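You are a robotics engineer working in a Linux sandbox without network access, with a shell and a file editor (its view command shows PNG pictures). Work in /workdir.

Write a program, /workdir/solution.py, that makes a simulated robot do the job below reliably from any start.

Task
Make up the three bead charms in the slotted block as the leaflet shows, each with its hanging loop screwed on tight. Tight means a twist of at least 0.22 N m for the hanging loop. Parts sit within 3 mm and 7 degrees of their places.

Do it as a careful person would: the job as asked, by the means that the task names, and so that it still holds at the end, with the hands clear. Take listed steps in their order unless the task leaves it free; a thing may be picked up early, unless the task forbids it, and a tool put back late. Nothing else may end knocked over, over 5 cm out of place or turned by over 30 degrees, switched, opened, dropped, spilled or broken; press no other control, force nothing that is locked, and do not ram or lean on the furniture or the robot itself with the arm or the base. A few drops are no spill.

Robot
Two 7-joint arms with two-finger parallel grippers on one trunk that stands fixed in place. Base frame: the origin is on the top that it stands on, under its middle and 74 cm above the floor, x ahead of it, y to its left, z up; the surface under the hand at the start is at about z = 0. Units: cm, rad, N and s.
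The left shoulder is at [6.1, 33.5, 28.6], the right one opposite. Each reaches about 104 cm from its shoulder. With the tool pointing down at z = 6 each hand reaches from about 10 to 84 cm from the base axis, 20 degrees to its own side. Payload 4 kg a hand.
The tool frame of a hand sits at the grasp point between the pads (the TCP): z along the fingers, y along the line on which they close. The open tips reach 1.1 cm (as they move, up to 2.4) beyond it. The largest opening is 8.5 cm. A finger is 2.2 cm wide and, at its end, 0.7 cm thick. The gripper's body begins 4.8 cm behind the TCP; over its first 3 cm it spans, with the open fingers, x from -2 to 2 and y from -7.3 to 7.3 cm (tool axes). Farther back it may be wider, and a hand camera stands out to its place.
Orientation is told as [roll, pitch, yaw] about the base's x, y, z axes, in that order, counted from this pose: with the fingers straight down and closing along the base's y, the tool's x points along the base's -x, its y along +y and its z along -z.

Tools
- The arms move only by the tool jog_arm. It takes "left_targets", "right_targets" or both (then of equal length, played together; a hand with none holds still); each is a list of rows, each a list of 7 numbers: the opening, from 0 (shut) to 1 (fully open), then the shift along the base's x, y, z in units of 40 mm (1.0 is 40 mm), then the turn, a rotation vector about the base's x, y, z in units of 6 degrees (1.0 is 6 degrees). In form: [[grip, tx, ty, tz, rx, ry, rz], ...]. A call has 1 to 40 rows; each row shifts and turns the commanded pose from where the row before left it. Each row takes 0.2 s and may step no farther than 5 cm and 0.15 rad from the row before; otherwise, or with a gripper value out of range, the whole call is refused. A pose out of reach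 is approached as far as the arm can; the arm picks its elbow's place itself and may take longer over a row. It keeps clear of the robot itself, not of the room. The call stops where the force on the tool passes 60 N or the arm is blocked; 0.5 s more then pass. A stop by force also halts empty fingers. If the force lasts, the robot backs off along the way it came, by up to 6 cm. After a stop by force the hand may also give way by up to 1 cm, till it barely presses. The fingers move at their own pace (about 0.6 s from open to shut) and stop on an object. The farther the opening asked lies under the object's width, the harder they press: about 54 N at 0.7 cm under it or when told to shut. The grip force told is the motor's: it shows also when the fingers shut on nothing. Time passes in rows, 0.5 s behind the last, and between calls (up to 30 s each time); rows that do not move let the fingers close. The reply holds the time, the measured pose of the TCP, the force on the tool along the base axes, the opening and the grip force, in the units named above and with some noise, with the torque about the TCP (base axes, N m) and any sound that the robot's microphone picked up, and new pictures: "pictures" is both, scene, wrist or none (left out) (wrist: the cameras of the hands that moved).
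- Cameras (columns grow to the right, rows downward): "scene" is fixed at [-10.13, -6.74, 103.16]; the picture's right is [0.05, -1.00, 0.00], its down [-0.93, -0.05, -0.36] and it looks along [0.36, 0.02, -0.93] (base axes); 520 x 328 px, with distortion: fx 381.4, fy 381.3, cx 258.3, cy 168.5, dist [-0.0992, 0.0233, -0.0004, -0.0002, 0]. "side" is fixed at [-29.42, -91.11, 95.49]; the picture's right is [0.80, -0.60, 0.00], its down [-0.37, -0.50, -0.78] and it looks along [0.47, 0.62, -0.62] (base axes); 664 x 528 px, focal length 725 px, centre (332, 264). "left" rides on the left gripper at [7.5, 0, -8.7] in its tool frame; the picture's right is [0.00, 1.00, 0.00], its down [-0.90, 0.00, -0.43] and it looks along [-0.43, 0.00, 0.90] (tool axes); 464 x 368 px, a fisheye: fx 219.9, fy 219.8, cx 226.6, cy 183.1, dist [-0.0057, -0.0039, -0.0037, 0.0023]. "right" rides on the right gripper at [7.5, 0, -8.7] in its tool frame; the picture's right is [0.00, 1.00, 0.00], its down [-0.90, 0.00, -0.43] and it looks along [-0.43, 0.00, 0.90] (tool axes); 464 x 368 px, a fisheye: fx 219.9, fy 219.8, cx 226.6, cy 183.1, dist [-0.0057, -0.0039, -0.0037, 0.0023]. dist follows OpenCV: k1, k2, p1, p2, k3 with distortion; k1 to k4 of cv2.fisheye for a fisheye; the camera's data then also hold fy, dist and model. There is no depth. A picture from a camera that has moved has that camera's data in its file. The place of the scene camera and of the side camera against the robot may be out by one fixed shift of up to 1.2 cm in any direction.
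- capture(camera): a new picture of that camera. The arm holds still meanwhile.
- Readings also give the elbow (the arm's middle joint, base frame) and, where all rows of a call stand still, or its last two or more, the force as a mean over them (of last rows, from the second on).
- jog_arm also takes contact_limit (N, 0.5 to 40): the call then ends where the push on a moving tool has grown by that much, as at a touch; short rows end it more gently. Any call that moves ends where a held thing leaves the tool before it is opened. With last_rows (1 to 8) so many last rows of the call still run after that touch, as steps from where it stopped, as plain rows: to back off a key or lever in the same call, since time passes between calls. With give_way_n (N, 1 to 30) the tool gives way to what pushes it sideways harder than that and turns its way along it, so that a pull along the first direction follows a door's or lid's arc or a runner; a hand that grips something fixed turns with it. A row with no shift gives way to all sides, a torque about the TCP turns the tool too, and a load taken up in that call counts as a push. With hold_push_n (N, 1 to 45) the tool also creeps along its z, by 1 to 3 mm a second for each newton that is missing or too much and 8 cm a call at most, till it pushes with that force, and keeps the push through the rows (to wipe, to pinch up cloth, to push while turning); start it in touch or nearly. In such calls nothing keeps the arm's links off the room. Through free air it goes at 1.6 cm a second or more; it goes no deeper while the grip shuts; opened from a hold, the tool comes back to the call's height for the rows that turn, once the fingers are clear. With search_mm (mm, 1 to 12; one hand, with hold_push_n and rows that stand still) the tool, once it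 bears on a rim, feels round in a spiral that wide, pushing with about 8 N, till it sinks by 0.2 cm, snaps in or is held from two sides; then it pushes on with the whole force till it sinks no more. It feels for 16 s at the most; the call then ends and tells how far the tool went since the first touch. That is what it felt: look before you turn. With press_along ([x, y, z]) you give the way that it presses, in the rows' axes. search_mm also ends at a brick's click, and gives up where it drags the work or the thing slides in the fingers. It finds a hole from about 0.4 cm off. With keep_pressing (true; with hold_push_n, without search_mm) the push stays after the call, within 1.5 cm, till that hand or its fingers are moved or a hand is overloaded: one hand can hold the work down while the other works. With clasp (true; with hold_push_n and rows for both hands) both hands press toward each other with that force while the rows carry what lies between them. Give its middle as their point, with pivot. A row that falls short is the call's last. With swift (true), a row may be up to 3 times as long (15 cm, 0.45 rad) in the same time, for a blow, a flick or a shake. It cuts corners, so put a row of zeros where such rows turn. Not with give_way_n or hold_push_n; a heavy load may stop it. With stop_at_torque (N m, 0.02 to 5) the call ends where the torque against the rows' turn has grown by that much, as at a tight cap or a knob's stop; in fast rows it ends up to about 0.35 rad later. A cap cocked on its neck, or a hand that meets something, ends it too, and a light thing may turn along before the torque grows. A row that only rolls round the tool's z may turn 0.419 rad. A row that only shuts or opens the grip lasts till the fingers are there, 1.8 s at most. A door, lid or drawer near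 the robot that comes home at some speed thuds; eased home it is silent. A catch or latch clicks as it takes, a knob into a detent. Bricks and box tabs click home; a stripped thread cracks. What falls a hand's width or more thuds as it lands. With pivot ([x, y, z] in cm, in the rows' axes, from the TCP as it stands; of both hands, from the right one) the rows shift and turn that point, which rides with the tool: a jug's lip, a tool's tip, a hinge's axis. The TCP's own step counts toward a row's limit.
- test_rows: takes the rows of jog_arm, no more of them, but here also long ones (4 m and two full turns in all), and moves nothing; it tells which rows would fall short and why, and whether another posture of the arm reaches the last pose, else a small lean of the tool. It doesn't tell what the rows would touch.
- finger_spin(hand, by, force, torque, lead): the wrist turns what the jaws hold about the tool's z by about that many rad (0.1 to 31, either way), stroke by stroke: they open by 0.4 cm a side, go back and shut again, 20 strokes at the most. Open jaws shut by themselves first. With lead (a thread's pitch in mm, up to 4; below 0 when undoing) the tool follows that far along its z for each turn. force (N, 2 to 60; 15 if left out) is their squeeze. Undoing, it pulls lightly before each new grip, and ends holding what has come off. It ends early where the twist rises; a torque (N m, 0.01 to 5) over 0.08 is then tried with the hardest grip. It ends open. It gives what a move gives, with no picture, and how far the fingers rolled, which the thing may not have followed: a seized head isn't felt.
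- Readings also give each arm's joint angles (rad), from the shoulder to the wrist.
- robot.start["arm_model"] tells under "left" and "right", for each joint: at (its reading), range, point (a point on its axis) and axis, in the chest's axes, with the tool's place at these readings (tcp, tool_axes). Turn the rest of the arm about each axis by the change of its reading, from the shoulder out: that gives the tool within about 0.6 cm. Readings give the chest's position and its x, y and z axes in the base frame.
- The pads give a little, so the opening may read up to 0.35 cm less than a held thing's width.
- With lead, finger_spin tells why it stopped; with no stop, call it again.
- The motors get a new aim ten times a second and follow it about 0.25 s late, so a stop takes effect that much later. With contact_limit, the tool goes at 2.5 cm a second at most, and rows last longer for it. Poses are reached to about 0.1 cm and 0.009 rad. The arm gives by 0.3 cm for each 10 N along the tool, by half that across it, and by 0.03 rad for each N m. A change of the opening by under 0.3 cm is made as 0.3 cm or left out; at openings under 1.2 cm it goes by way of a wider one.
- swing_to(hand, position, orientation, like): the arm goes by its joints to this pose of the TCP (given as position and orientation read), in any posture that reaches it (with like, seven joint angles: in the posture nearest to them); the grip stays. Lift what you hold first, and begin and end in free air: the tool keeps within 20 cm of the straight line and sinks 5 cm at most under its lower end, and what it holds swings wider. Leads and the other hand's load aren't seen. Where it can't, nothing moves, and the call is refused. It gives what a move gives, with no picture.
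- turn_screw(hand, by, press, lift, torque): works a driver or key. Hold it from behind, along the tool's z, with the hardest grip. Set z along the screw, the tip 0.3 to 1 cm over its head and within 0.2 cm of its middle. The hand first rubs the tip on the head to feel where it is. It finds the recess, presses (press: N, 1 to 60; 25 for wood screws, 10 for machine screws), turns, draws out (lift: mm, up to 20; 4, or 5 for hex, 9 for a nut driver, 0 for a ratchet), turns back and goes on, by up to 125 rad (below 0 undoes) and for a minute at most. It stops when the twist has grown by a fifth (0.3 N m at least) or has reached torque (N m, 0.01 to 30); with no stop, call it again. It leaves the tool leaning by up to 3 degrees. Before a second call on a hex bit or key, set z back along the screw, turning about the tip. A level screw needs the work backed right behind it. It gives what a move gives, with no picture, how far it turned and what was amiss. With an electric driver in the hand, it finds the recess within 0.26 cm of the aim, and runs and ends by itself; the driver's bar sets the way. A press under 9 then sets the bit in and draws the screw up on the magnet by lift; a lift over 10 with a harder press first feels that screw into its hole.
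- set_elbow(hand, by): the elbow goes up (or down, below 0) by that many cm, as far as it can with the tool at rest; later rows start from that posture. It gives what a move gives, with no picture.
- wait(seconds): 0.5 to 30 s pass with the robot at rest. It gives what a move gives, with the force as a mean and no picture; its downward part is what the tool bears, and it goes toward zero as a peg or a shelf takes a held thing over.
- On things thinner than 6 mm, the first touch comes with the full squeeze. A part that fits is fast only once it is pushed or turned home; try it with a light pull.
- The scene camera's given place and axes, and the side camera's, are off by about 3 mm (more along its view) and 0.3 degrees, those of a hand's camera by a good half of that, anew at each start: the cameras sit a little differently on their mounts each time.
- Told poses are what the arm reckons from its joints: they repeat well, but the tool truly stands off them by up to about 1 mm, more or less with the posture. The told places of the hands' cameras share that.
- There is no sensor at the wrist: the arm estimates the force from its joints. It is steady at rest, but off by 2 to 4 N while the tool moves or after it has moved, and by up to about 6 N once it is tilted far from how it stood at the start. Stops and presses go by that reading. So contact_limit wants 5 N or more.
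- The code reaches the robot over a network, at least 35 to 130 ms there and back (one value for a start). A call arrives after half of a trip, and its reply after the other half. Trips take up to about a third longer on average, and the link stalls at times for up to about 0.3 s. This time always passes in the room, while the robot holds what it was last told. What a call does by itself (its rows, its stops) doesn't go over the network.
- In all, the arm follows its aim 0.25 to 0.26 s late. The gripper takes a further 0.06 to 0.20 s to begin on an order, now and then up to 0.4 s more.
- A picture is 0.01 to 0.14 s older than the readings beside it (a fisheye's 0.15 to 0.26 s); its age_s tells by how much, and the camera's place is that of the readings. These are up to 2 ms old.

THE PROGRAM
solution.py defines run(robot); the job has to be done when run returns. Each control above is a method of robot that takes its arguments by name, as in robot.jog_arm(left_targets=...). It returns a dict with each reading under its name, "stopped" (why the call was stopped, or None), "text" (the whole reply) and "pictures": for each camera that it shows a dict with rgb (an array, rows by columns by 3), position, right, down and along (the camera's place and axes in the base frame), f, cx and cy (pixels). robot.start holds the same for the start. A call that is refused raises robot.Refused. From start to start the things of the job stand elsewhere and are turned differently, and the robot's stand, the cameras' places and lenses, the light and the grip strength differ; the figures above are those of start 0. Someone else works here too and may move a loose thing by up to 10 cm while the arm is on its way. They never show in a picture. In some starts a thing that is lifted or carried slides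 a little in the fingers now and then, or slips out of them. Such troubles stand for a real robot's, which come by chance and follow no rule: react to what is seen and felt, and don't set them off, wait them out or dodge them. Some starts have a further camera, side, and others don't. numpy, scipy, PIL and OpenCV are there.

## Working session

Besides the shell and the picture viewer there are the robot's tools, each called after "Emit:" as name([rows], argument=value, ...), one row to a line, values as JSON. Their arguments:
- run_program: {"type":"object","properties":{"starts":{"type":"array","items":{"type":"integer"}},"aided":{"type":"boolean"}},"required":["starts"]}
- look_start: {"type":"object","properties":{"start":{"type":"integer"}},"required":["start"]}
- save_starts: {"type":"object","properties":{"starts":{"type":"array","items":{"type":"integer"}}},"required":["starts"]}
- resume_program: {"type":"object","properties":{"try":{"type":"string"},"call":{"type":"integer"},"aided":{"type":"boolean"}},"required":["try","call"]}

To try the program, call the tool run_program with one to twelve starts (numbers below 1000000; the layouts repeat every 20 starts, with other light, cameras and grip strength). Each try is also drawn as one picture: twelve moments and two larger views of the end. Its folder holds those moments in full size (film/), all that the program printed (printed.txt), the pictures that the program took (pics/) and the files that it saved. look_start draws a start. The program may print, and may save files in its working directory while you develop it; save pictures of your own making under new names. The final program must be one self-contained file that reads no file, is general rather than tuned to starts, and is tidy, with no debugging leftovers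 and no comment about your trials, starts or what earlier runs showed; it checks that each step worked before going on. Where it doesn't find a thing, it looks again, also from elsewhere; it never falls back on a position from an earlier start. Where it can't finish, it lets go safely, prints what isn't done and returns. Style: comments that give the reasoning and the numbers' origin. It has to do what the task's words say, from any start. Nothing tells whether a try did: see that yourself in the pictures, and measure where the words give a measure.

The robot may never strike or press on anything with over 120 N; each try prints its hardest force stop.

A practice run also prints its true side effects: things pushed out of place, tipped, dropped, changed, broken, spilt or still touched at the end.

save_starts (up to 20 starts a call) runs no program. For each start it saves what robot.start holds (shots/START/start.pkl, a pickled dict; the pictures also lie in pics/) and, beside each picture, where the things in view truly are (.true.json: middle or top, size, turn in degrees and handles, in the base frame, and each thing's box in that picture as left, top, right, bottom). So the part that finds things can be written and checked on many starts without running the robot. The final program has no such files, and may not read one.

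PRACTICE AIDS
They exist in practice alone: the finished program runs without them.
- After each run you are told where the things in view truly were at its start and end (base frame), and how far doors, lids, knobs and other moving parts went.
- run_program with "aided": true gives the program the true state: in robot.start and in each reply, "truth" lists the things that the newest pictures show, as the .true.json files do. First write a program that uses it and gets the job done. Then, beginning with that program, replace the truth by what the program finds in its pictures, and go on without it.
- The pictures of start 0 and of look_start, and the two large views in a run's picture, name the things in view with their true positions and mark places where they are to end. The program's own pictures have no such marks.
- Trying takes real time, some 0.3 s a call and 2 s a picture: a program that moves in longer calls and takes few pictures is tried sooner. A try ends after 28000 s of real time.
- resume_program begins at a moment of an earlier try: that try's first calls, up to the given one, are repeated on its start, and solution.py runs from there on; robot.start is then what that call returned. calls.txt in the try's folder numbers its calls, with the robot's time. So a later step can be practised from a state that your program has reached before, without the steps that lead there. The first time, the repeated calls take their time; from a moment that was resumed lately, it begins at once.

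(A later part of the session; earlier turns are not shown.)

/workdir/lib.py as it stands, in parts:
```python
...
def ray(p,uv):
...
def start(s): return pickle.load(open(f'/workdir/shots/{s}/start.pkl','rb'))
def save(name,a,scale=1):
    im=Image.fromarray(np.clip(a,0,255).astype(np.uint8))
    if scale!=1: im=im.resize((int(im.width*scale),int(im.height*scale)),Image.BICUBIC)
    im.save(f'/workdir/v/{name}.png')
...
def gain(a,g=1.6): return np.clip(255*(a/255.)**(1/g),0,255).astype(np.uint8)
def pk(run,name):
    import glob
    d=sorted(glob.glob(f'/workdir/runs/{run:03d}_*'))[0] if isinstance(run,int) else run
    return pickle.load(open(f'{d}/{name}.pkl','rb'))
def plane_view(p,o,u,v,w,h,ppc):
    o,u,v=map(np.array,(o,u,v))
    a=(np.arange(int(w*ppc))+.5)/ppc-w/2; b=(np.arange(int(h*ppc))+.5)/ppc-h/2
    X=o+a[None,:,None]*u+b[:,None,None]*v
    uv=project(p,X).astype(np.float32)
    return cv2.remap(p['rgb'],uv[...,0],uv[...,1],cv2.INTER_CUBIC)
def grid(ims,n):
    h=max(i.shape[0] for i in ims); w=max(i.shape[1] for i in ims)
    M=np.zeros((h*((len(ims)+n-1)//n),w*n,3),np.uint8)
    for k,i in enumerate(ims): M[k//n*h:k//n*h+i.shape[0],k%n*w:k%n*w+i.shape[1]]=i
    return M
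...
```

Emit:
run_program(starts=[0])

```text
start 0: the program ran to its end; ended at 27 s after 24 calls; force stops 0; side effects: none; picture: runs/003_start0/film.png
truly, at the start (base frame, cm): charm bar middle [32.0, 32.3, 2.2], turned -89.0 degrees; dark wooden bead middle [26.7, -22.6, 1.2], turned 160.0 degrees; confetti bead middle [21.2, -17.8, 1.8], turned -180.0 degrees; spacer disc middle [32.2, -27.4, 1.0], turned -160.0 degrees; confetti bead middle [21.2, -32.2, 1.8], turned -140.0 degrees; charm bar middle [32.0, 26.4, 2.2], turned -89.0 degrees; dark wooden bead middle [21.2, -27.4, 1.2], turned -150.0 degrees; confetti bead middle [32.2, -22.6, 1.8], turned -130.0 degrees; spacer disc middle [26.7, -17.8, 1.0], turned -110.0 degrees; confetti bead middle [26.7, -32.2, 1.8], turned -90.0 degrees; charm bar middle [32.1, 20.6, 2.2], turned -89.0 degrees; dark wooden bead middle [32.2, -32.2, 1.2], turned -100.0 degrees; confetti bead middle [26.7, -27.4, 1.8], turned -80.0 degrees; spacer disc middle [21.2, -22.6, 1.0], turned -60.0 degrees; confetti bead middle [32.2, -17.8, 1.8], turned -40.0 degrees; hanging loop middle [23.3, 32.1, 1.9], turned -64.0 degrees
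truly, at the end (base frame, cm): charm bar middle [32.0, 32.3, 2.2], turned -89.0 degrees; dark wooden bead middle [26.7, -22.6, 1.2], turned 160.0 degrees; confetti bead middle [21.2, -17.8, 1.8], turned -180.0 degrees; spacer disc middle [32.2, -27.4, 1.0], turned -160.0 degrees; confetti bead middle [21.2, -32.2, 1.8], turned -140.0 degrees; charm bar middle [32.0, 26.4, 2.2], turned -89.0 degrees; dark wooden bead middle [21.2, -27.4, 1.2], turned -150.0 degrees; confetti bead middle [32.2, -22.6, 1.8], turned -130.0 degrees; spacer disc middle [26.7, -17.8, 1.0], turned -110.0 degrees; confetti bead middle [26.7, -32.2, 1.8], turned -90.0 degrees; charm bar middle [32.1, 20.6, 2.2], turned -89.0 degrees; dark wooden bead middle [32.2, -32.2, 1.2], turned -100.0 degrees; confetti bead middle [26.7, -27.4, 1.8], turned -80.0 degrees; spacer disc middle [21.2, -22.6, 1.0], turned -60.0 degrees; confetti bead middle [32.2, -17.8, 1.8], turned -40.0 degrees; hanging loop middle [23.3, 32.1, 1.9], turned -64.0 degrees
-0.2 -0. ] F [-0.9  2.5 -4.3] T [-0.05 -0.34 -0.21] open 0.0 43.3 stopped in row 2 (left hand): the force on the tool changed by as much as was asked; the commanded pose now lies on the row's line, as far along as the tool got
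time_s: 22.1
left_position: [62.52, 14.98, 15.04]
left_orientation: [0.005, -0.789, -0.004]
left_ft_force: [-0.9, 2.5, -4.3]
left_ft_torque: [-0.05, -0.34, -0.21]
left_opening: 0.0
left_grip_force: 43.3
left_joint angles: [0.442, 0.578, -0.052, 2.026, 2.046, 0.41, 0.726]
left_elbow: [27.02, 23.72, 63.81]
right_position: [32.02, -25.0, 27.05]
right_orientation: [0.003, 0.002, 0.002]
right_ft_force: [0.8, 1.4, -2.1]
right_ft_torque: [-0.16, 0.22, 0.21]
right_opening: 8.5
right_grip_force: 0.2
right_joint angles: [-1.086, 0.396, -1.756, 1.995, 0.407, 1.25, 2.323]
right_elbow: [12.2, -47.42, 67.58]
left joints allow a turn about the tool's z of: [3.491, -4.712]
chest position: [0.0, 0.01, 28.57]
chest axes: [[1.0, 0.0, 0.0], [0.0, 1.0, 0.0], [0.0, 0.0, 1.0]]
stopped in row 2 (left hand): the force on the tool changed by as much as was asked; the commanded pose now lies on the row's line, as far along as the tool got
left t 23.5 aim [50.52 14.98 15.04] err [ 0.   -0.01 -0.01] [-0.1 -0.1 -0.1] F [ 2.3  1.9 -3. ] T [-0.07  0.15 -0.11] open 0.0 43.1 
left t 26.2 aim [40. 15. 15.] err [-0.02 -0.09  0.  ] [-0.1 -0.1 -0.1] F [ 0.1 -0.2 -0.7] T [0.02 0.15 0.08] open 8.5 0.1 
[27, 7.5, 6] {'stopped': None, 'text': 'every row is in reach', 'every row is in reach': ''}
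[27, 1, 6] {'stopped': None, 'text': 'every row is in reach', 'every row is in reach': ''}
[27, -5.5, 6] {'stopped': None, 'text': 'every row is in reach', 'every row is in reach': ''}
[27, -15.5, 6] {'stopped': None, 'text': 'every row is in reach', 'every row is in reach': ''}
[27, 17.5, 6] {'stopped': None, 'text': 'left hand would fall short: row 1 (row 1: joint 4 at its end (1 is at the shoulder); short by 7.3 cm and 0.367 rad; no clear posture reaches the last pose from here; it does with the tool turned by [0.192, 0.0, 0.192] rad about the base axes)', 'left hand would fall short': 'row 1 (row 1: joint 4 at its end (1 is at the shoulder); short by 7.3 cm and 0.367 rad; no clear posture reaches the last pose from here; it does with the tool turned by [0.192, 0.0, 0.192] rad about the base axes)'}
[32, 44, 3] {'stopped': None, 'text': 'every row is in reach', 'every row is in reach': ''}
[32, 33, 3] {'stopped': None, 'text': 'every row is in reach', 'every row is in reach': ''}
```

```bash
cd /workdir; python3 -c "
from lib import *
ims=[]
for n in ['h0','h1','h2','h3']:
    p=pk(3,n)
    a=plane_view(p,[32,8,30],[1,0,0],[0,0,-1],28,34,14)
    a=gain(a,2.0)
    for k in range(-10,11,5): cv2.line(a,(int((14+k)*14),0),(int((14+k)*14),500),(255,255,0),1)
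    for k in range(15,50,5): cv2.line(a,(0,int((47-k)*14)),(400,int((47-k)*14)),(255,255,0) if k!=20 else (255,0,0),1)
    ims.append(a)
save('a',grid(ims,4))
P=start(0)['pictures']; a,b=P['scene'],P['side']
Q=start(1)['pictures']['scene']
print(ray(b,[143,325]),ray(b,[0,85]))
for uv in [(143,325),(70,205),(0,90)]:
    v=ray(b,uv); o=b['position']; print(o+v*(0-o[1])/v[1])
"
```

```text
[ 0.2243286   0.71389257 -0.66335065] [ 0.17684257  0.90780069 -0.38029544]
[-0.7902321   0.         10.83037427]
[-7.30591719  0.         37.88898716]
[-11.84283318   0.          56.71191494]
```

View /workdir/v/a.png

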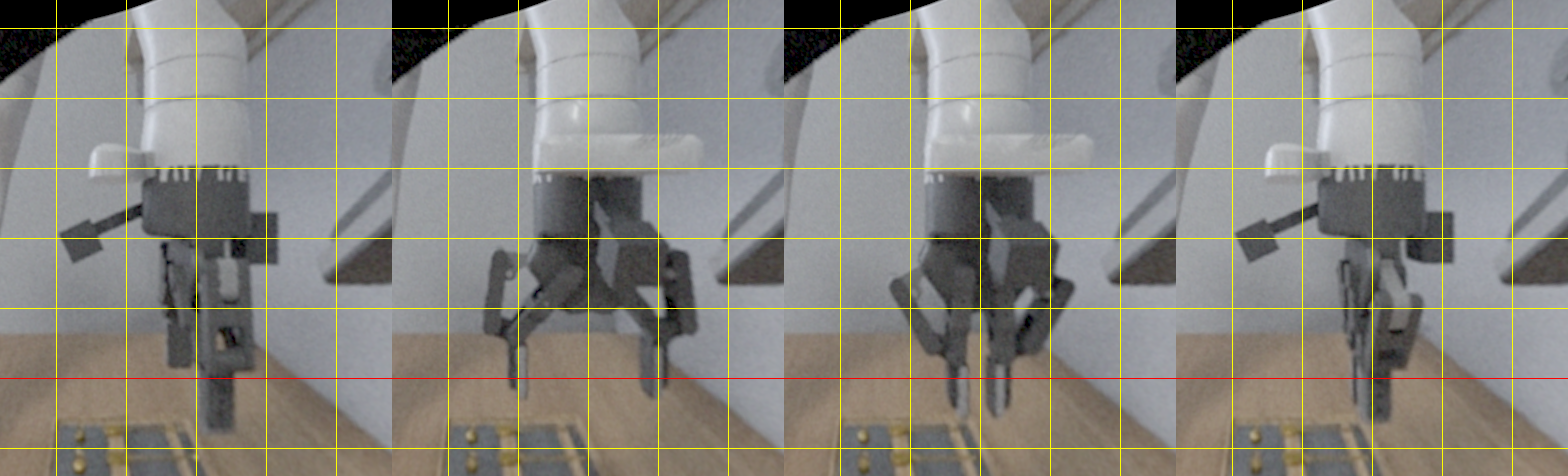

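```bash
cd /workdir; cat > base.py <<'EOF'
import numpy as np, pickle
from scipy.spatial.transform import Rotation as Rot
R0=np.diag([-1.,1,-1])
def rpy(r,p,y): return Rot.from_euler('xyz',[r,p,y]).as_matrix()@R0
def deg(r,p,y): return rpy(*np.radians([r,p,y]))
class Hand:
    def __init__(s,robot,side):
        s.robot,s.side=robot,side; s.read(robot.start); s.grip=0 if robot.start[side+'_grip_force']>10 else min(1,s.open/8.5)
    def read(s,r):
        s.last=r; s.p=np.array(r[s.side+'_position']); e=np.array(r[s.side+'_orientation']); s.R=rpy(*e)
        s.q=r[s.side+'_joint angles']; sg=1 if s.side=='left' else -1
        w=s.p-31*s.R[:,2]; az=np.arctan2(w[1]-33*sg,w[0]-6)
        e[2]+=2*np.pi*np.round((np.pi+az-sg*s.q[6]-e[2])/(2*np.pi)); s.e=np.degrees(e)
        s.open=r[s.side+'_opening']; s.F=np.array(r[s.side+'_ft_force']); s.T=np.array(r[s.side+'_ft_torque'])
    def show(s,tag=''):
        r=s.last
        extra=[l for l in r['text'].split('\n') if not l.startswith(('time_s','left','right','chest','truth'))]
        print(s.side[0],tag,r['time_s'],s.p,s.e.round(1),'F',s.F,'T',s.T,'o',s.open,r[s.side+'_grip_force'],' | '.join(extra))
    def send(s,rows,tag='',**kw):
        kw.setdefault('pictures','none')
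        for i in range(0,len(rows),40):
            r=s.robot.jog_arm(**{s.side+'_targets':[[float(x) for x in q] for q in rows[i:i+40]]},**kw); s.read(r)
            if r['stopped']: break
        if tag is not None: s.show(tag)
        return r
    def go(s,p=None,e=None,grip=None,step=3.,fine=0,still=0,tag='',**kw):
        p=s.p.copy() if p is None else np.array(p,float); e=s.e.copy() if e is None else np.array(e,float)
        if grip is not None: s.grip=grip
        for k in range(1+fine):
            d=p-s.p; de=e-s.e
            if k and np.abs(d).max()<.015 and np.abs(de).max()<.15: break
            n=int(max(1,np.ceil(np.linalg.norm(d)/step),np.ceil(np.abs(de).sum()/8)))
            Rs=[deg(*(s.e+de*i/n)) for i in range(n+1)]
            rows=[[s.grip,*(d/n/4),*(Rot.from_matrix(b@a.T).as_rotvec()/np.radians(6))] for a,b in zip(Rs,Rs[1:])]
            r=s.send(rows+[[s.grip,0,0,0,0,0,0]]*still,None,**kw)
        if tag is not None: s.show(tag+f' err{(s.p-p).round(2)}')
        return r
    def rel(s,d,step=1.,still=0,tag='rel',**kw):
        d=np.array(d,float); n=int(max(1,np.ceil(np.linalg.norm(d)/step)))
        return s.send([[s.grip,*(d/n/4),0,0,0]]*n+[[s.grip,0,0,0,0,0,0]]*still,tag,**kw)
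    def jaws(s,w,tag='jaws'):
        s.grip=w/8.5; return s.send([[s.grip,0,0,0,0,0,0]],tag)
    def call(s,name,**kw):
        r=getattr(s.robot,name)(**kw); s.read(r); s.show(name); return r
    def pic(s,name=None,cam=None):
        r=s.robot.capture(camera=cam or s.side); p=dict(r['pictures'][cam or s.side])
        if s.side+'_position' in r: s.read(r)
        p['tcp']=s.p.copy(); p['R']=s.R.copy(); p['truth']=r.get('truth'); p['open']=s.open
        if name: pickle.dump(p,open(name+'.pkl','wb'))
        return p
def truth(p,name):
    t=p['truth']; t=t['things'] if isinstance(t,dict) else t
    return [(x['centre'],x.get('yaw'),x.get('tilt'),x.get('foot_top_z')) for x in t or [] if name in x['name']]
EOF
cat > e3.py <<'EOF'
def run(robot):
    L,R=Hand(robot,'left'),Hand(robot,'right')
    R.go([32,-25,27],[0,0,360])
    R.go([27.5,-16,14],[35,0,270]) if False else None
    for k,(c,ys,dx) in enumerate([((32.1,20.6),-5.55,0),((32.0,26.4),0.95,0.1),((32.0,32.3),7.45,0.2)]):
        e=[0,45,1]; z=deg(*e)[:,2]; g=np.array([c[0]-.5,c[1],2.2])
        L.go(g-1.55*z+[0,0,8],e,grip=2.5/8.5)
        L.go(g-1.55*z,e,step=1.5,fine=2)
        L.jaws(0); L.rel([0,0,10],step=2); L.pic(f'held{k}')
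        e=[0,-45,0]; z=deg(*e)[:,2]; s=np.array([27.55+dx,ys,2.7+5.0])
        L.go(s-1.55*z+[0,8,12],[0,0,0])
        L.go(s-1.55*z+[0,0,10],e)
        L.go(s-1.55*z+[0,0,.5],e,step=1.5,fine=2); p=L.pic(f'over{k}'); print(truth(p,'bar'))
        L.rel([0,0,-3],step=.15,contact_limit=6,tag='down'); p=L.pic(f'in{k}'); print(truth(p,'bar'))
        if L.p[2]>8:
            L.rel([0,0,0],still=3,hold_push_n=8,search_mm=3,press_along=[0,0,-1],tag='search'); p=L.pic(f'in{k}b'); print(truth(p,'bar'))
        L.jaws(2); L.rel(-4*z); p=L.pic(f'done{k}'); print(truth(p,'bar'))
        L.rel([0,0,10],step=3); L.go([27,20,22],[0,0,0])
EOF
cat base.py e3.py > solution.py
```

```text
(no output)
```

Emit:
run_program(starts=[0], aided=true)

```text
start 0: the program ran to its end; ended at 101 s after 63 calls; force stops 0; side effects: none; picture: runs/004_start0/film.png
truly, at the start (base frame, cm): charm bar middle [32.0, 32.3, 2.2], turned -89.0 degrees; dark wooden bead middle [26.7, -22.6, 1.2], turned 160.0 degrees; confetti bead middle [21.2, -17.8, 1.8], turned -180.0 degrees; spacer disc middle [32.2, -27.4, 1.0], turned -160.0 degrees; confetti bead middle [21.2, -32.2, 1.8], turned -140.0 degrees; charm bar middle [32.0, 26.4, 2.2], turned -89.0 degrees; dark wooden bead middle [21.2, -27.4, 1.2], turned -150.0 degrees; confetti bead middle [32.2, -22.6, 1.8], turned -130.0 degrees; spacer disc middle [26.7, -17.8, 1.0], turned -110.0 degrees; confetti bead middle [26.7, -32.2, 1.8], turned -90.0 degrees; charm bar middle [32.1, 20.6, 2.2], turned -89.0 degrees; dark wooden bead middle [32.2, -32.2, 1.2], turned -100.0 degrees; confetti bead middle [26.7, -27.4, 1.8], turned -80.0 degrees; spacer disc middle [21.2, -22.6, 1.0], turned -60.0 degrees;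 confetti bead middle [32.2, -17.8, 1.8], turned -40.0 degrees; hanging loop middle [23.3, 32.1, 1.9], turned -64.0 degrees
truly, at the end (base frame, cm): charm bar middle [27.7, 7.6, 6.3], turned -90.0 degrees; dark wooden bead middle [26.7, -22.6, 1.2], turned 160.0 degrees; confetti bead middle [21.2, -17.8, 1.8], turned -180.0 degrees; spacer disc middle [32.2, -27.4, 1.0], turned -160.0 degrees; confetti bead middle [21.2, -32.2, 1.8], turned -140.0 degrees; charm bar middle [27.7, 1.0, 6.3], turned -90.0 degrees; dark wooden bead middle [21.2, -27.4, 1.2], turned -150.0 degrees; confetti bead middle [32.2, -22.6, 1.8], turned -130.0 degrees; spacer disc middle [26.7, -17.8, 1.0], turned -110.0 degrees; confetti bead middle [26.7, -32.2, 1.8], turned -90.0 degrees; charm bar middle [27.7, -5.5, 6.3], turned -90.0 degrees; dark wooden bead middle [32.2, -32.2, 1.2], turned -100.0 degrees; confetti bead middle [26.7, -27.4, 1.8], turned -80.0 degrees; spacer disc middle [21.2, -22.6, 1.0], turned -60.0 degrees; confetti bead middle [32.2, -17.8, 1.8], turned -40.0 degrees; hanging loop middle [23.3, 32.1, 1.9], turned -64.0 degrees
 6.3], -89.0, 0, [0.8, 11.8]), ([27.7, -5.5, 6.3], -90.0, 0, [0.8, 11.8])]
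l rel 52.9 [23.68  1.   19.74] [  0.4 -44.9  -0.1] F [ 3.1  3.4 -3.6] T [-0.11  0.1  -0.16] o 1.99 0.0 
l  err[-0.08 -0.09 -0.07] 55.6 [26.92 19.91 21.93] [ 0.  -0.1  0. ] F [ 1.9  0.5 -2.9] T [-0.04  0.24  0.  ] o 1.99 0.0 
l  err[ 0.06  0.03 -0.02] 58.0 [32.66 32.35 11.28] [-0.2 45.2  1.1] F [-1.8 -0.9  0.8] T [ 0.12 -0.04 -0.03] o 2.5 0.0 
l  err[0.03 0.02 0.01] 61.3 [32.63 32.34  3.31] [-0.2 45.   1.2] F [ 2.  -2.1  1.3] T [ 0.24  0.07 -0.2 ] o 2.5 0.0 
l jaws 62.5 [32.62 32.35  3.19] [-0.2 45.   1.2] F [ 2.6 -1.8  1. ] T [ 0.2   0.22 -0.07] o 0.35 48.8 
l rel 64.1 [32.56 32.36 13.28] [-0.2 44.9  1.1] F [ 3.4 -0.1 -2.5] T [0.04 0.7  0.11] o 0.35 48.5 
l  err[ 0.04 -0.13 -0.01] 66.3 [26.69 15.32 20.79] [-0.1  0.2 -0.1] F [ 1.4  0.4 -1.1] T [0.08 0.21 0.25] o 0.35 48.7 
l  err[-0.03  0.07 -0.02] 68.9 [26.62  7.52 18.78] [  0.4 -45.1   0.1] F [ 0.8  1.4 -2.6] T [ 0.   -0.08 -0.12] o 0.35 48.5 
l  err[-0.    0.    0.08] 72.5 [26.65  7.45  9.38] [ -0.2 -45.4   0.3] F [ 1.1  1.8 -4.2] T [ 0.01 -0.26 -0.07] o 0.35 48.6 
[([27.5, 7.5, 8.7], -84.0, 3, [3.2, 14.2]), ([27.7, 1.0, 6.3], -89.0, 0, [0.8, 11.8]), ([27.7, -5.5, 6.3], -90.0, 0, [0.8, 11.8])]
l down 74.5 [26.64  7.44  8.69] [ -0.1 -45.3  -0.2] F [ 1.5  1.6 -2.9] T [ 0.03  0.13 -0.02] o 0.35 48.2 stopped in row 7 (left hand): the force on the tool changed by as much as was asked; the commanded pose now lies on the row's line, as far along as the tool got
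[([27.5, 7.4, 8.0], -84.0, 3, [2.5, 13.6]), ([27.7, 1.0, 6.3], -89.0, 0, [0.8, 11.8]), ([27.7, -5.5, 6.3], -90.0, 0, [0.8, 11.8])]
l search 93.6 [26.8   7.48  6.96] [  1.4 -45.3  -1.8] F [ 3.  -0.1  0.5] T [ 0.02 -0.34 -0.06] o 0.35 48.3 the left tool went since the first touch: [0.2, -0.01, 0.0]
[([27.7, 7.5, 6.3], -90.0, 1, [0.8, 11.8]), ([27.7, 1.0, 6.3], -90.0, 0, [0.8, 11.8]), ([27.7, -5.5, 6.3], -90.0, 0, [0.8, 11.8])]
l jaws 95.3 [26.8   7.49  6.95] [  1.6 -45.1  -1.9] F [ 2.1  1.2 -5.5] T [ 0.08 -0.23 -0.03] o 1.99 0.1 
l rel 96.7 [23.94  7.54  9.6 ] [  1.4 -44.6  -1.4] F [ 0.6  0.4 -4.9] T [ 0.11 -0.37 -0.06] o 1.99 0.2 
[([27.7, 7.6, 6.3], -90.0, 0, [0.8, 11.8]), ([27.7, 1.0, 6.3], -90.0, 0, [0.8, 11.8]), ([27.7, -5.5, 6.3], -90.0, 0, [0.8, 11.8])]
l rel 98.2 [23.93  7.52 19.6 ] [  1.4 -44.6  -1.3] F [ 2.2  1.6 -4.7] T [ 0.09 -0.14 -0.02] o 1.99 0.0 
l  err[ 0.07 -0.01 -0.06] 101.0 [27.07 19.99 21.94] [-0.2 -0.2 -0.3] F [-0.8  0.6 -0.5] T [-0.06 -0.09  0.12] o 1.99 0.1
```

```bash
cd /workdir; sed 's/stopped in row \([0-9]*\) .*/STOP\1/' runs/004_start0/printed.txt | head -36 | cut -c1-220 | grep -v "^l  err.* o 0.35 48.[5-7] $" ; python3 -c "
from lib import *
save('a',gain(grid([pk(4,n)['rgb'][100:330,110:350] for n in ['held0','over0','in0','done0','over2','in2','in2b','done2']],4),1.5),1.7)
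"
```

```text
r  err[0.01 0.   0.03] 1.9 [ 32.01 -25.    27.03] [-1.0e-01 -1.0e-01  3.6e+02] F [ 2.4  0.9 -0.2] T [0.   0.33 0.05] o 8.5 0.0 
l  err[-0.03  0.03  0.04] 3.9 [32.67 20.65 11.34] [-0.1 45.1  0.8] F [ 0.9 -0.6  1.7] T [0.1  0.06 0.06] o 2.5 0.0 
l  err[-0.02  0.01  0.02] 7.3 [32.68 20.63  3.32] [-0.1 45.   1.4] F [ 0.1 -1.7 -0.2] T [0.29 0.09 0.01] o 2.5 0.0 
l jaws 8.5 [32.69 20.63  3.31] [-0.1 45.   1.4] F [ 0.1 -1.7  0. ] T [ 0.3   0.06 -0.02] o 0.35 49.0 
l rel 10.1 [32.74 20.6  13.29] [-0.1 44.9  1.4] F [ 1.6  0.  -0.8] T [-0.04  0.27 -0.04] o 0.35 48.6 
l  err[-0.02 -0.04  0.02] 12.3 [26.43  2.41 20.82] [-0.1 -0.3  0.2] F [ 1.5 -0.5 -3.1] T [0.16 0.23 0.11] o 0.35 48.8 
l  err[ 0.01  0.04 -0.02] 17.6 [26.46 -5.51  9.28] [ -0.1 -44.8  -0.2] F [ 0.2  1.7 -2.7] T [ 0.   -0.13 -0.08] o 0.35 49.1 
[([32.0, 32.3, 2.2], -89.0, 90, [1.7, 2.7]), ([32.0, 26.4, 2.2], -89.0, 90, [1.7, 2.7]), ([27.6, -5.5, 8.7], -90.0, 0, [3.2, 14.2])]
l down 21.4 [26.51 -5.52  7.24] [  0.  -45.1  -0.3] F [ 2.6  1.5 -4.4] T [0.06 0.05 0.06] o 0.35 48.5 STOP15
[([32.0, 32.3, 2.2], -89.0, 90, [1.7, 2.7]), ([32.0, 26.4, 2.2], -89.0, 90, [1.7, 2.7]), ([27.6, -5.5, 6.7], -90.0, 0, [1.2, 12.2])]
l jaws 22.4 [26.41 -5.5   7.22] [  0.  -45.1  -0.3] F [ 1.7  1.6 -4.2] T [ 0.12 -0.04  0.05] o 1.99 0.1 
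l rel 23.8 [23.56 -5.58 10.1 ] [  0.  -45.1  -0.3] F [ 1.2  2.8 -6. ] T [-0.07 -0.26 -0.21] o 1.99 0.1 
[([32.0, 32.3, 2.2], -89.0, 90, [1.7, 2.7]), ([32.0, 26.4, 2.2], -89.0, 90, [1.7, 2.7]), ([27.7, -5.5, 6.3], -90.0, 0, [0.8, 11.8])]
l rel 25.4 [23.59 -5.55 20.17] [ -0.1 -45.1  -0.2] F [ 1.   1.2 -4.5] T [-0.05 -0.2   0.05] o 1.99 0.0 
l  err[ 0.03  0.   -0.05] 28.4 [27.03 20.   21.95] [ 0.   0.1 -0.2] F [ 1.4 -0.9 -1.2] T [0.21 0.23 0.19] o 1.99 0.0 
l  err[-0.04  0.02 -0.14] 30.3 [32.56 26.44 11.16] [ 0.5 45.2  1.2] F [ 2.2 -1.4  2. ] T [ 0.22  0.22 -0.22] o 2.5 0.0 
l  err[0.03 0.01 0.06] 33.8 [32.63 26.43  3.36] [-0.5 45.   0.4] F [ 0.4 -1.4 -0.1] T [ 0.08  0.07 -0.1 ] o 2.5 0.0 
l jaws 34.9 [32.6  26.43  3.4 ] [-0.4 44.8  0.4] F [ 0.2 -0.9 -1.1] T [0.06 0.13 0.02] o 0.35 48.7 
l rel 36.5 [32.59 26.45 13.36] [-0.5 44.7  0.4] F [1.6 0.3 0.5] T [0.   0.24 0.17] o 0.35 48.8 
l  err[ 0.01 -0.02 -0.02] 38.6 [26.56  8.93 20.78] [ 0.3 -0.2  0.2] F [ 2.3  0.  -0.5] T [0.1  0.47 0.1 ] o 0.35 48.3 
l  err[ 0.06 -0.05  0.04] 40.7 [26.61  0.9  18.84] [ -0.2 -44.8   0. ] F [ 3.4  0.4 -5.5] T [0.09 0.03 0.19] o 0.35 48.8 
l  err[-0.02 -0.04  0.06] 44.3 [26.53  0.91  9.36] [  0.5 -45.2   0. ] F [ 1.8  1.6 -4.1] T [ 0.07 -0.16  0.02] o 0.35 48.4 
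[([32.0, 32.3, 2.2], -89.0, 90, [1.7, 2.7]), ([27.8, 0.9, 8.8], -89.0, 0, [3.3, 14.3]), ([27.7, -5.5, 6.3], -90.0, 0, [0.8, 11.8])]
l down 48.8 [26.51  0.94  6.88] [  0.5 -45.1   0. ] F [ 0.9  2.4 -4.1] T [-0.07 -0.13 -0.05] o 0.35 48.8 STOP19
[([32.0, 32.3, 2.2], -89.0, 90, [1.7, 2.7]), ([27.7, 0.9, 6.3], -89.0, 0, [0.8, 11.8]), ([27.7, -5.5, 6.3], -90.0, 0, [0.8, 11.8])]
l jaws 50.1 [26.51  0.94  6.88] [  0.5 -45.1   0. ] F [ 0.9  2.3 -4.2] T [-0.09 -0.12 -0.05] o 1.99 0.1 
l rel 51.4 [23.63  0.96  9.68] [  0.5 -45.1   0. ] F [ 1.8  0.4 -4.3] T [ 0.26 -0.11  0.1 ] o 1.99 0.0 
[([32.0, 32.3, 2.2], -89.0, 90, [1.7, 2.7]), ([27.7, 1.0, 6.3], -89.0, 0, [0.8, 11.8]), ([27.7, -5.5, 6.3], -90.0, 0, [0.8, 11.8])]
l rel 52.9 [23.68  1.   19.74] [  0.4 -44.9  -0.1] F [ 3.1  3.4 -3.6] T [-0.11  0.1  -0.16] o 1.99 0.0 
l  err[-0.08 -0.09 -0.07] 55.6 [26.92 19.91 21.93] [ 0.  -0.1  0. ] F [ 1.9  0.5 -2.9] T [-0.04  0.24  0.  ] o 1.99 0.0 
l  err[ 0.06  0.03 -0.02] 58.0 [32.66 32.35 11.28] [-0.2 45.2  1.1] F [-1.8 -0.9  0.8] T [ 0.12 -0.04 -0.03] o 2.5 0.0 
l  err[0.03 0.02 0.01] 61.3 [32.63 32.34  3.31] [-0.2 45.   1.2] F [ 2.  -2.1  1.3] T [ 0.24  0.07 -0.2 ] o 2.5 0.0 
l jaws 62.5 [32.62 32.35  3.19] [-0.2 45.   1.2] F [ 2.6 -1.8  1. ] T [ 0.2   0.22 -0.07] o 0.35 48.8 
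l rel 64.1 [32.56 32.36 13.28] [-0.2 44.9  1.1] F [ 3.4 -0.1 -2.5] T [0.04 0.7  0.11] o 0.35 48.5 
```

View /workdir/v/a.png

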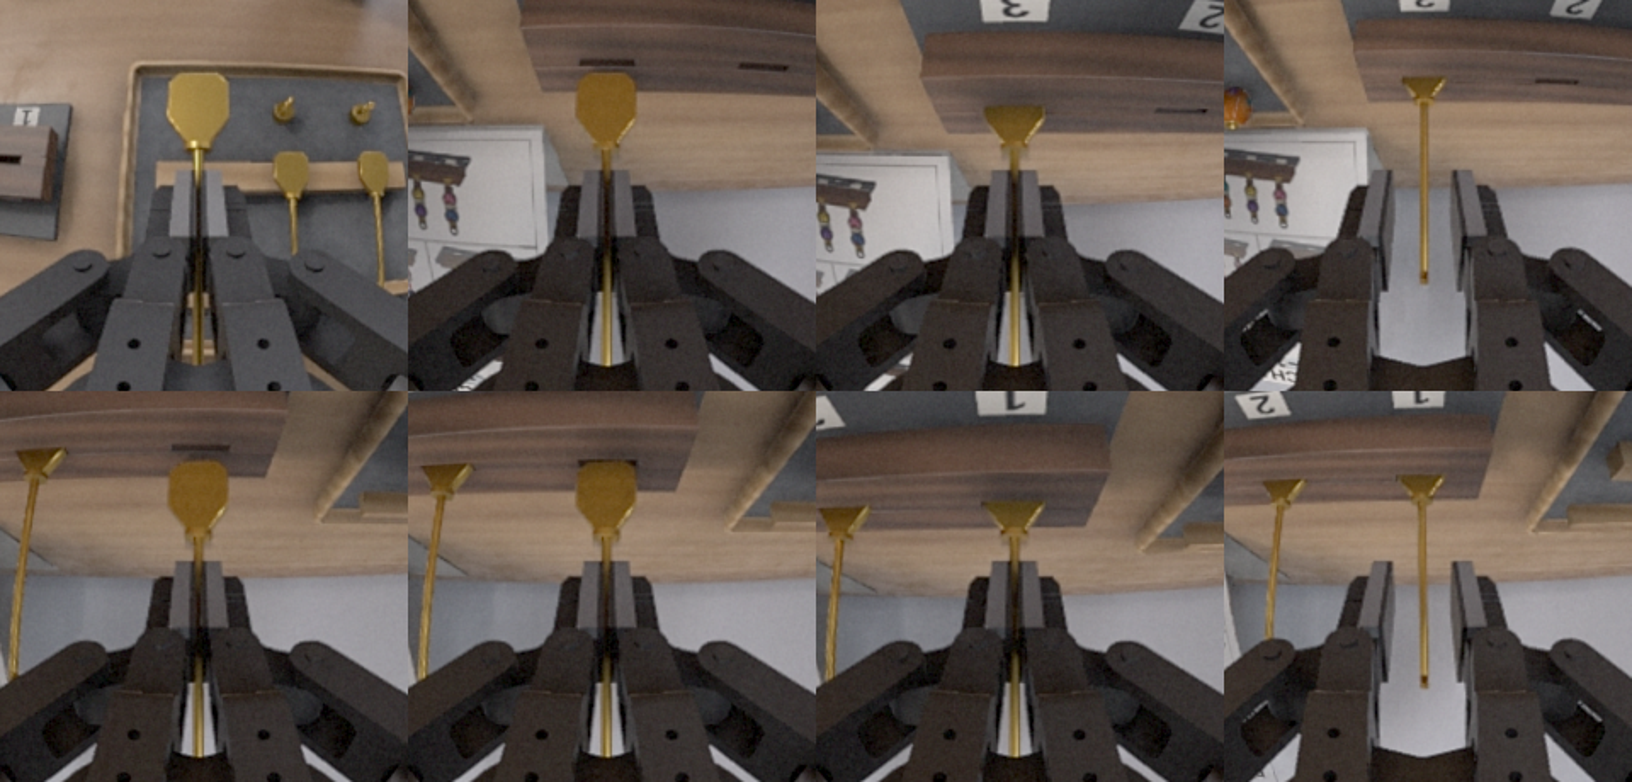

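```bash
cd /workdir; cat > e4.py <<'EOF'
def run(robot):
    L,R=Hand(robot,'left'),Hand(robot,'right')
    L.go([35,25,25],[0,0,60],tag=None)
    R.go([30,-22,22],[0,0,200],tag=None)
    jobs=[('dark',(32.2,-32.2),1.4,1.6,7.5,(0,0)),('dark',(26.7,-22.6),1.4,1.6,1.0,(.12,0)),('dark',(21.2,-27.4),1.4,1.6,-5.5,(0,.2)),
          ('conf',(21.2,-17.8),2.5,2.7,7.5,(0,0)),('conf',(32.2,-22.6),2.5,2.7,1.0,(.15,0)),('conf',(26.7,-27.4),2.5,2.7,-5.5,(0,.22)),
          ('spac',(21.2,-22.6),.9,2.2,7.5,(0,0)),('spac',(26.7,-17.8),.9,2.2,1.0,(-.15,0)),('spac',(32.2,-27.4),.9,2.2,-5.5,(0,-.2))]
    for k,(name,c,h,w,ys,off) in enumerate(jobs):
        rad=np.hypot(c[0]-6,c[1]+33); t=np.degrees(np.arcsin(max(0,(25.5-rad)/33)))
        e=[0,-t,180]; z=deg(*e)[:,2]; g=np.array([*c,.5+h/2])
        low=max(.7,g[2]-.8); d=2.42-(g[2]-low-1.1*np.sin(np.radians(t)))/np.cos(np.radians(t))
        R.go(g-d*z+[0,0,5],e,grip=(w+.8)/8.5,tag=None); R.pic(f'pre{k}')
        R.go(g-d*z,e,step=1.5,fine=2,tag=f'{k} at')
        gt=R.R.T@(g-R.p); gt[1]=0; Rp=R.R.copy()
        R.jaws(0); R.rel([0,0,14],step=3,tag=None); 
        e=[0,-t,225]; s=np.array([27.7+off[0],ys+off[1],11.8+h/2]); T=s-deg(*e)@gt
        R.go(T+[0,0,2],e,tag=None); p=R.pic(f'held{k}')
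        R.go(T+[0,0,.3],e,fine=2,tag=None); p=R.pic(f'over{k}'); print([x for x in truth(p,name) if x[0][2]>11],s)
        R.rel([0,0,-1.2],step=.1,contact_limit=6,tag='down'); p=R.pic(f'in{k}'); print('sunk',round(T[2]-R.p[2],2),[x for x in truth(p,name)+truth(p,'bar') if abs(x[0][1]-ys)<1 and x[0][2]>6])
        if T[2]-R.p[2]<.3:
            R.rel([0,0,0],still=3,hold_push_n=5,search_mm=3,press_along=[0,0,-1],tag='search')
        seat={'dark':4.0,'conf':5.4,'spac':7.9}[name]
        R.rel([0,0,(T[2]-11.8+seat+.4)-R.p[2]],step=.5,contact_limit=10,tag='slide')
        R.jaws(w+.8,tag=None); R.rel([0,0,17-R.p[2]],step=2,tag=None); p=R.pic(f'done{k}'); print([x for x in truth(p,name)+truth(p,'bar') if abs(x[0][1]-ys)<1 and x[0][2]>3])
        R.go([30,-22,17],[0,0,200],tag=None)
EOF
sed -i "s/print(s.side\[0\],tag,r\['time_s'\],s.p,s.e.round(1),/print(s.side[0],tag,r['time_s'],s.p,s.e.round(1).tolist(),/; s/' | '.join(extra))/' | '.join(extra).replace('the force on the tool changed by as much as was asked; the commanded pose now lies on the row\\\\'s line, as far along as the tool got','CONTACT'))/" base.py; grep CONTACT base.py; cat base.py e4.py > solution.py; python3 -c "import solution"
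```

```text
        print(s.side[0],tag,r['time_s'],s.p,s.e.round(1).tolist(),'F',s.F,'T',s.T,'o',s.open,r[s.side+'_grip_force'],' | '.join(extra).replace('the force on the tool changed by as much as was asked; the commanded pose now lies on the row\'s line, as far along as the tool got','CONTACT'))
```

Emit:
resume_program(try="004_start0", call=63, aided=true)

```text
start 0: the program ran to its end; ended at 331 s after 183 calls; force stops 0; side effects: none; picture: runs/005_start0/film.png
truly, at the start (base frame, cm): charm bar middle [32.0, 32.3, 2.2], turned -89.0 degrees; dark wooden bead middle [26.7, -22.6, 1.2], turned 160.0 degrees; confetti bead middle [21.2, -17.8, 1.8], turned -180.0 degrees; spacer disc middle [32.2, -27.4, 1.0], turned -160.0 degrees; confetti bead middle [21.2, -32.2, 1.8], turned -140.0 degrees; charm bar middle [32.0, 26.4, 2.2], turned -89.0 degrees; dark wooden bead middle [21.2, -27.4, 1.2], turned -150.0 degrees; confetti bead middle [32.2, -22.6, 1.8], turned -130.0 degrees; spacer disc middle [26.7, -17.8, 1.0], turned -110.0 degrees; confetti bead middle [26.7, -32.2, 1.8], turned -90.0 degrees; charm bar middle [32.1, 20.6, 2.2], turned -89.0 degrees; dark wooden bead middle [32.2, -32.2, 1.2], turned -100.0 degrees; confetti bead middle [26.7, -27.4, 1.8], turned -80.0 degrees; spacer disc middle [21.2, -22.6, 1.0], turned -60.0 degrees; confetti bead middle [32.2, -17.8, 1.8], turned -40.0 degrees; hanging loop middle [23.3, 32.1, 1.9], turned -64.0 degrees
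truly, at the end (base frame, cm): charm bar middle [27.7, 7.6, 6.3], turned -90.0 degrees; dark wooden bead middle [27.8, 1.0, 4.5], turned -153.0 degrees; confetti bead middle [27.7, 7.6, 6.4], turned -135.0 degrees; spacer disc middle [27.7, -5.5, 8.1], turned -110.0 degrees; confetti bead middle [21.2, -32.2, 1.8], turned -140.0 degrees; charm bar middle [27.7, 1.0, 6.3], turned -90.0 degrees; dark wooden bead middle [27.7, -5.5, 4.5], turned -98.0 degrees; confetti bead middle [36.2, 2.1, 1.3], turned -127.0 degrees; spacer disc middle [27.8, 1.0, 5.7], turned -59.0 degrees; confetti bead middle [26.7, -32.2, 1.8], turned -90.0 degrees; charm bar middle [27.7, -5.5, 6.3], turned -90.0 degrees; dark wooden bead middle [27.8, 7.5, 4.5], turned -56.0 degrees; confetti bead middle [27.7, -5.4, 6.4], turned -29.0 degrees; spacer disc middle [27.7, 7.5, 8.1], turned -14.0 degrees; confetti bead middle [32.2, -17.8, 1.8], turned -40.0 degrees; hanging loop middle [23.3, 32.1, 1.9], turned -64.0 degrees
 down 255.8 [27.83 -5.07 13.9 ] [0.1, -7.3, 225.2] F [ 0.1  0.3 -1.2] T [-0.03  0.15  0.08] o 2.65 53.9 
sunk 0.89 [([27.7, -5.2, 12.5], -32.0, 0, [11.3, 13.8]), ([27.7, -5.4, 6.3], -90.0, 1, [0.8, 11.8])]
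r slide 258.7 [27.81 -5.11  8.86] [0.1, -7.3, 225.2] F [ 0.2 -0.2  0.4] T [ 0.23 -0.11  0.24] o 2.65 53.4 
[([27.7, -5.4, 6.5], -29.0, 0, [5.2, 7.7]), ([27.7, -5.5, 6.3], -90.0, 0, [0.8, 11.8])]
r 6 at err[-0.03 -0.03  0.08] 269.6 [ 21.69 -22.63   3.38] [0.2, -12.0, 180.3] F [-0.1 -1.2 -0.3] T [ 0.22  0.11 -0.1 ] o 3.0 0.0 
r jaws 270.8 [ 21.73 -22.61   3.38] [-0.4, -12.0, 180.4] F [-0.2  0.4 -0.5] T [0.07 0.09 0.18] o 2.15 53.8 
[([27.7, 7.5, 12.5], -16.0, 0, [12.1, 13.0])] [27.7   7.5  12.25]
r down 280.8 [28.1   7.93 13.69] [-0.2, -12.2, 224.9] F [ 0.9 -0.4  0.9] T [0.39 0.34 0.02] o 2.15 53.7 
sunk 0.99 [([27.7, 7.5, 11.3], -16.0, 0, [10.8, 11.8]), ([27.7, 7.6, 6.3], -90.0, 0, [0.8, 11.8])]
r slide 282.6 [28.1   7.9  11.22] [-0.2, -12.2, 224.9] F [ 0.3 -0.4 -0.4] T [-0.05  0.33  0.11] o 2.15 53.5 
[([27.7, 7.5, 8.1], -14.0, 0, [7.7, 8.6]), ([27.7, 7.6, 6.3], -90.0, 0, [0.8, 11.8])]
r 7 at err[ 0.01 -0.07 -0.01] 292.1 [ 26.71 -17.87   3.11] [0.2, 0.4, 180.1] F [ 0.4  0.8 -2.5] T [ 0.    0.06 -0.14] o 3.04 0.0 
r jaws 293.3 [ 26.71 -17.87   3.12] [0.2, 0.4, 180.1] F [ 0.3  0.7 -2.2] T [-0.01  0.06 -0.14] o 2.18 54.0 
[([27.6, 1.1, 12.5], -65.0, 1, [12.1, 13.0])] [27.55  1.   12.25]
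r down 302.8 [27.62  1.05 13.5 ] [0.3, -0.3, 225.1] F [0.4 0.  0.5] T [-0.01 -0.02  0.17] o 2.18 53.2 
sunk 0.91 [([27.6, 1.0, 11.3], -65.0, 1, [10.9, 11.8]), ([27.7, 1.0, 6.3], -90.0, 0, [0.8, 11.8])]
r slide 304.7 [27.67  1.04 10.91] [0.3, -0.3, 225.1] F [-0.1 -1.2 -0.8] T [0.17 0.2  0.25] o 2.18 53.0 
[([27.8, 1.0, 5.7], -59.0, 0, [5.2, 6.1]), ([27.7, 1.0, 6.3], -90.0, 0, [0.8, 11.8])]
r 8 at err[-0.03  0.04  0.03] 314.1 [ 32.17 -27.36   3.15] [0.5, -0.2, 180.2] F [ 0.7 -0.7 -1.5] T [0.14 0.14 0.04] o 3.0 0.1 
r jaws 315.2 [ 32.15 -27.34   3.14] [0.5, -0.3, 180.3] F [ 0.5 -0.4 -1.6] T [0.14 0.08 0.15] o 2.18 54.3 
[([27.7, -5.7, 12.6], -116.0, 1, [12.1, 13.0])] [27.7  -5.7  12.25]
r down 324.5 [27.67 -5.74 13.51] [-0.2, 0.0, 224.8] F [0.8 0.  0.6] T [-0.14  0.31  0.35] o 2.18 53.8 
sunk 0.94 [([27.7, -5.7, 11.3], -115.0, 1, [10.9, 11.8]), ([27.7, -5.6, 6.3], -90.0, 1, [0.8, 11.8])]
r slide 326.4 [27.63 -5.73 10.88] [-0.1, 0.0, 224.8] F [-0.3  0.2  0.1] T [0.   0.13 0.34] o 2.18 53.6 
[([27.7, -5.5, 8.1], -110.0, 0, [7.7, 8.6]), ([27.7, -5.5, 6.3], -90.0, 0, [0.8, 11.8])]
```

```bash
cd /workdir; head -44 runs/005_start0/printed.txt | cut -c1-200 | sed 's/T \[[^]]*\]//'; python3 -c "
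from lib import *
save('a',gain(grid([pk(5,n)['rgb'][130:290,150:310] for n in ['pre0','held0','over0','in0','done0','held2','pre4','held4','over4','in4','done4','held3','pre6','held6','over6','in6','done6','held7']],6),1.6),1.7)
"
```

```text
r 0 at err[0.03 0.01 0.03] 112.8 [ 32.23 -32.19   3.15] [0.2, -0.4, 180.0] F [ 1.2  0.8 -1.4]  o 2.46 0.1 
r jaws 113.8 [ 32.22 -32.21   3.03] [0.2, -0.4, 180.0] F [ 1.5  0.7 -1. ]  o 1.56 53.4 
[([27.8, 7.6, 12.9], -55.0, 0, [12.2, 13.6])] [27.7  7.5 12.5]
r down 124.3 [27.76  7.57 13.57] [-0.1, -0.1, 225.0] F [ 1.3 -0.2 -0.3]  o 1.56 53.5 
sunk 0.88 [([27.7, 7.6, 11.8], -55.0, 0, [11.1, 12.5]), ([27.7, 7.6, 6.3], -90.0, 0, [0.8, 11.8])]
r slide 127.8 [27.74  7.54  6.99] [-0.1, -0.1, 225.0] F [ 0.7  0.  -0.9]  o 1.56 53.9 
[([27.8, 7.5, 4.5], -56.0, 0, [3.8, 5.2]), ([27.7, 7.6, 6.3], -90.0, 0, [0.8, 11.8])]
r 1 at err[-0.05 -0.13 -0.1 ] 137.6 [ 26.79 -22.73   3.09] [0.2, -4.1, 179.9] F [ 1.1  1.1 -1.1]  o 2.46 0.0 
r jaws 138.9 [ 26.79 -22.71   3.09] [0.2, -4.1, 180.0] F [ 1.1  1.1 -1. ]  o 1.6 53.4 
[([27.8, 1.1, 12.8], -155.0, 0, [12.1, 13.5])] [27.82  1.   12.5 ]
r down 148.7 [27.88  1.04 13.48] [0.0, -4.3, 224.8] F [0.8 0.3 0.6]  o 1.6 53.8 
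sunk 0.91 [([27.8, 1.0, 11.6], -155.0, 0, [10.9, 12.3]), ([27.7, 1.0, 6.3], -90.0, 0, [0.8, 11.8])]
r slide 152.0 [27.89  1.06  7.01] [0.0, -4.3, 224.8] F [ 2.1 -0.8  0.1]  o 1.6 54.0 
[([27.8, 1.0, 4.5], -152.0, 0, [3.8, 5.2]), ([27.7, 1.0, 6.3], -90.0, 0, [0.8, 11.8])]
r 2 at err[ 0.01 -0.04 -0.02] 161.8 [ 21.84 -27.44   3.31] [0.0, -16.3, 180.1] F [-0.9  0.9  0.6]  o 2.46 0.0 
r jaws 162.8 [ 21.84 -27.36   3.32] [0.0, -16.3, 179.6] F [-0.1  0.7 -0.1]  o 1.56 54.1 
[([27.7, -5.3, 12.9], -104.0, 0, [12.2, 13.6])] [27.7 -5.3 12.5]
r down 172.1 [28.15 -4.87 13.74] [-0.1, -16.7, 225.5] F [1.1 0.7 0.2]  o 1.56 53.4 
sunk 0.87 [([27.7, -5.4, 11.6], -104.0, 0, [10.9, 12.3]), ([27.7, -5.5, 6.3], -90.0, 0, [0.8, 11.8])]
r slide 175.6 [28.1  -4.9   7.15] [-0.1, -16.7, 225.5] F [0.6 0.5 0.1]  o 1.56 53.3 
[([27.6, -5.5, 4.5], -98.0, 0, [3.8, 5.2]), ([27.7, -5.5, 6.3], -90.0, 0, [0.8, 11.8])]
r 3 at err[0.02 0.   0.01] 184.8 [ 21.43 -17.8    3.5 ] [-0.2, -7.2, 180.1] F [ 0.4 -0.4 -1. ]  o 3.55 0.0 
r jaws 186.0 [ 21.43 -17.82   3.48] [-0.2, -7.2, 180.0] F [ 0.4 -0.4 -1. ]  o 2.69 53.7 
[([27.7, 7.5, 13.4], -135.0, 1, [12.1, 14.6])] [27.7   7.5  13.05]
r down 195.6 [27.86  7.67 13.92] [0.0, -6.9, 225.0] F [1.3 1.1 0.1]  o 2.69 54.0 
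sunk 0.88 [([27.7, 7.5, 12.2], -135.0, 1, [10.9, 13.5]), ([27.7, 7.6, 6.3], -90.0, 0, [0.8, 11.8])]
r slide 198.5 [27.87  7.73  8.71] [0.0, -6.9, 225.0] F [-0.4  0.2  0.1]  o 2.69 54.2 
[([27.7, 7.6, 6.5], -135.0, 0, [5.2, 7.7]), ([27.7, 7.6, 6.3], -90.0, 0, [0.8, 11.8])]
r 4 at err[0.07 0.1  0.  ] 208.2 [ 32.27 -22.5    3.37] [0.0, -0.3, 180.1] F [ 0.3 -0.1 -0.8]  o 3.55 0.0 
r jaws 209.4 [ 32.16 -22.48   3.36] [0.0, -0.3, 180.1] F [ 1.1  0.5 -1.7]  o 2.69 53.8 
[([28.0, 1.1, 13.3], -85.0, 1, [12.1, 14.6])] [27.85  1.   13.05]
r down 217.9 [27.93  1.11 14.65] [-0.2, 0.2, 224.9] F [-0.7  0.   0.2]  o 2.69 53.4 stopped in row 8 (right hand): CONTACT
sunk 0.02 [([28.0, 1.2, 13.0], -85.0, 1, [11.8, 14.3]), ([27.8, 1.0, 6.3], -90.0, 0, [0.8, 11.8])]
r search 235.2 [28.25  1.13 14.65] [-0.3, 0.4, 223.8] F [-0.7  0.   3.1]  o 2.69 53.8 the right tool went since the first touch: [0.29, -0.04, 0.0]
r slide 236.2 [28.19  1.22 14.56] [0.0, 0.6, 224.5] F [ 0.1  0.2 -0.6]  o 2.69 53.4 stopped in row 2 (right hand): CONTACT
[([27.7, 1.0, 6.3], -90.0, 0, [0.8, 11.8])]
r 5 at err[ 0.01 -0.02  0.  ] 245.1 [ 26.93 -27.42   3.49] [0.3, -6.8, 180.0] F [ 0.5 -0.1 -1.4]  o 3.51 0.0 
r jaws 246.5 [ 26.94 -27.41   3.48] [0.3, -7.3, 180.0] F [ 0.3  0.5 -2.1]  o 2.65 53.6 
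[([27.7, -5.2, 13.7], -32.0, 0, [12.4, 15.0])] [27.7  -5.28 13.05]
r down 255.8 [27.83 -5.07 13.9 ] [0.1, -7.3, 225.2] F [ 0.1  0.3 -1.2]  o 2.65 53.9 
sunk 0.89 [([27.7, -5.2, 12.5], -32.0, 0, [11.3, 13.8]), ([27.7, -5.4, 6.3], -90.0, 1, [0.8, 11.8])]
r slide 258.7 [27.81 -5.11  8.86] [0.1, -7.3, 225.2] F [ 0.2 -0.2  0.4]  o 2.65 53.4 
[([27.7, -5.4, 6.5], -29.0, 0, [5.2, 7.7]), ([27.7, -5.5, 6.3], -90.0, 0, [0.8, 11.8])]
r 6 at err[-0.03 -0.03  0.08] 269.6 [ 21.69 -22.63   3.38] [0.2, -12.0, 180.3] F [-0.1 -1.2 -0.3]  o 3.0 0.0 
```

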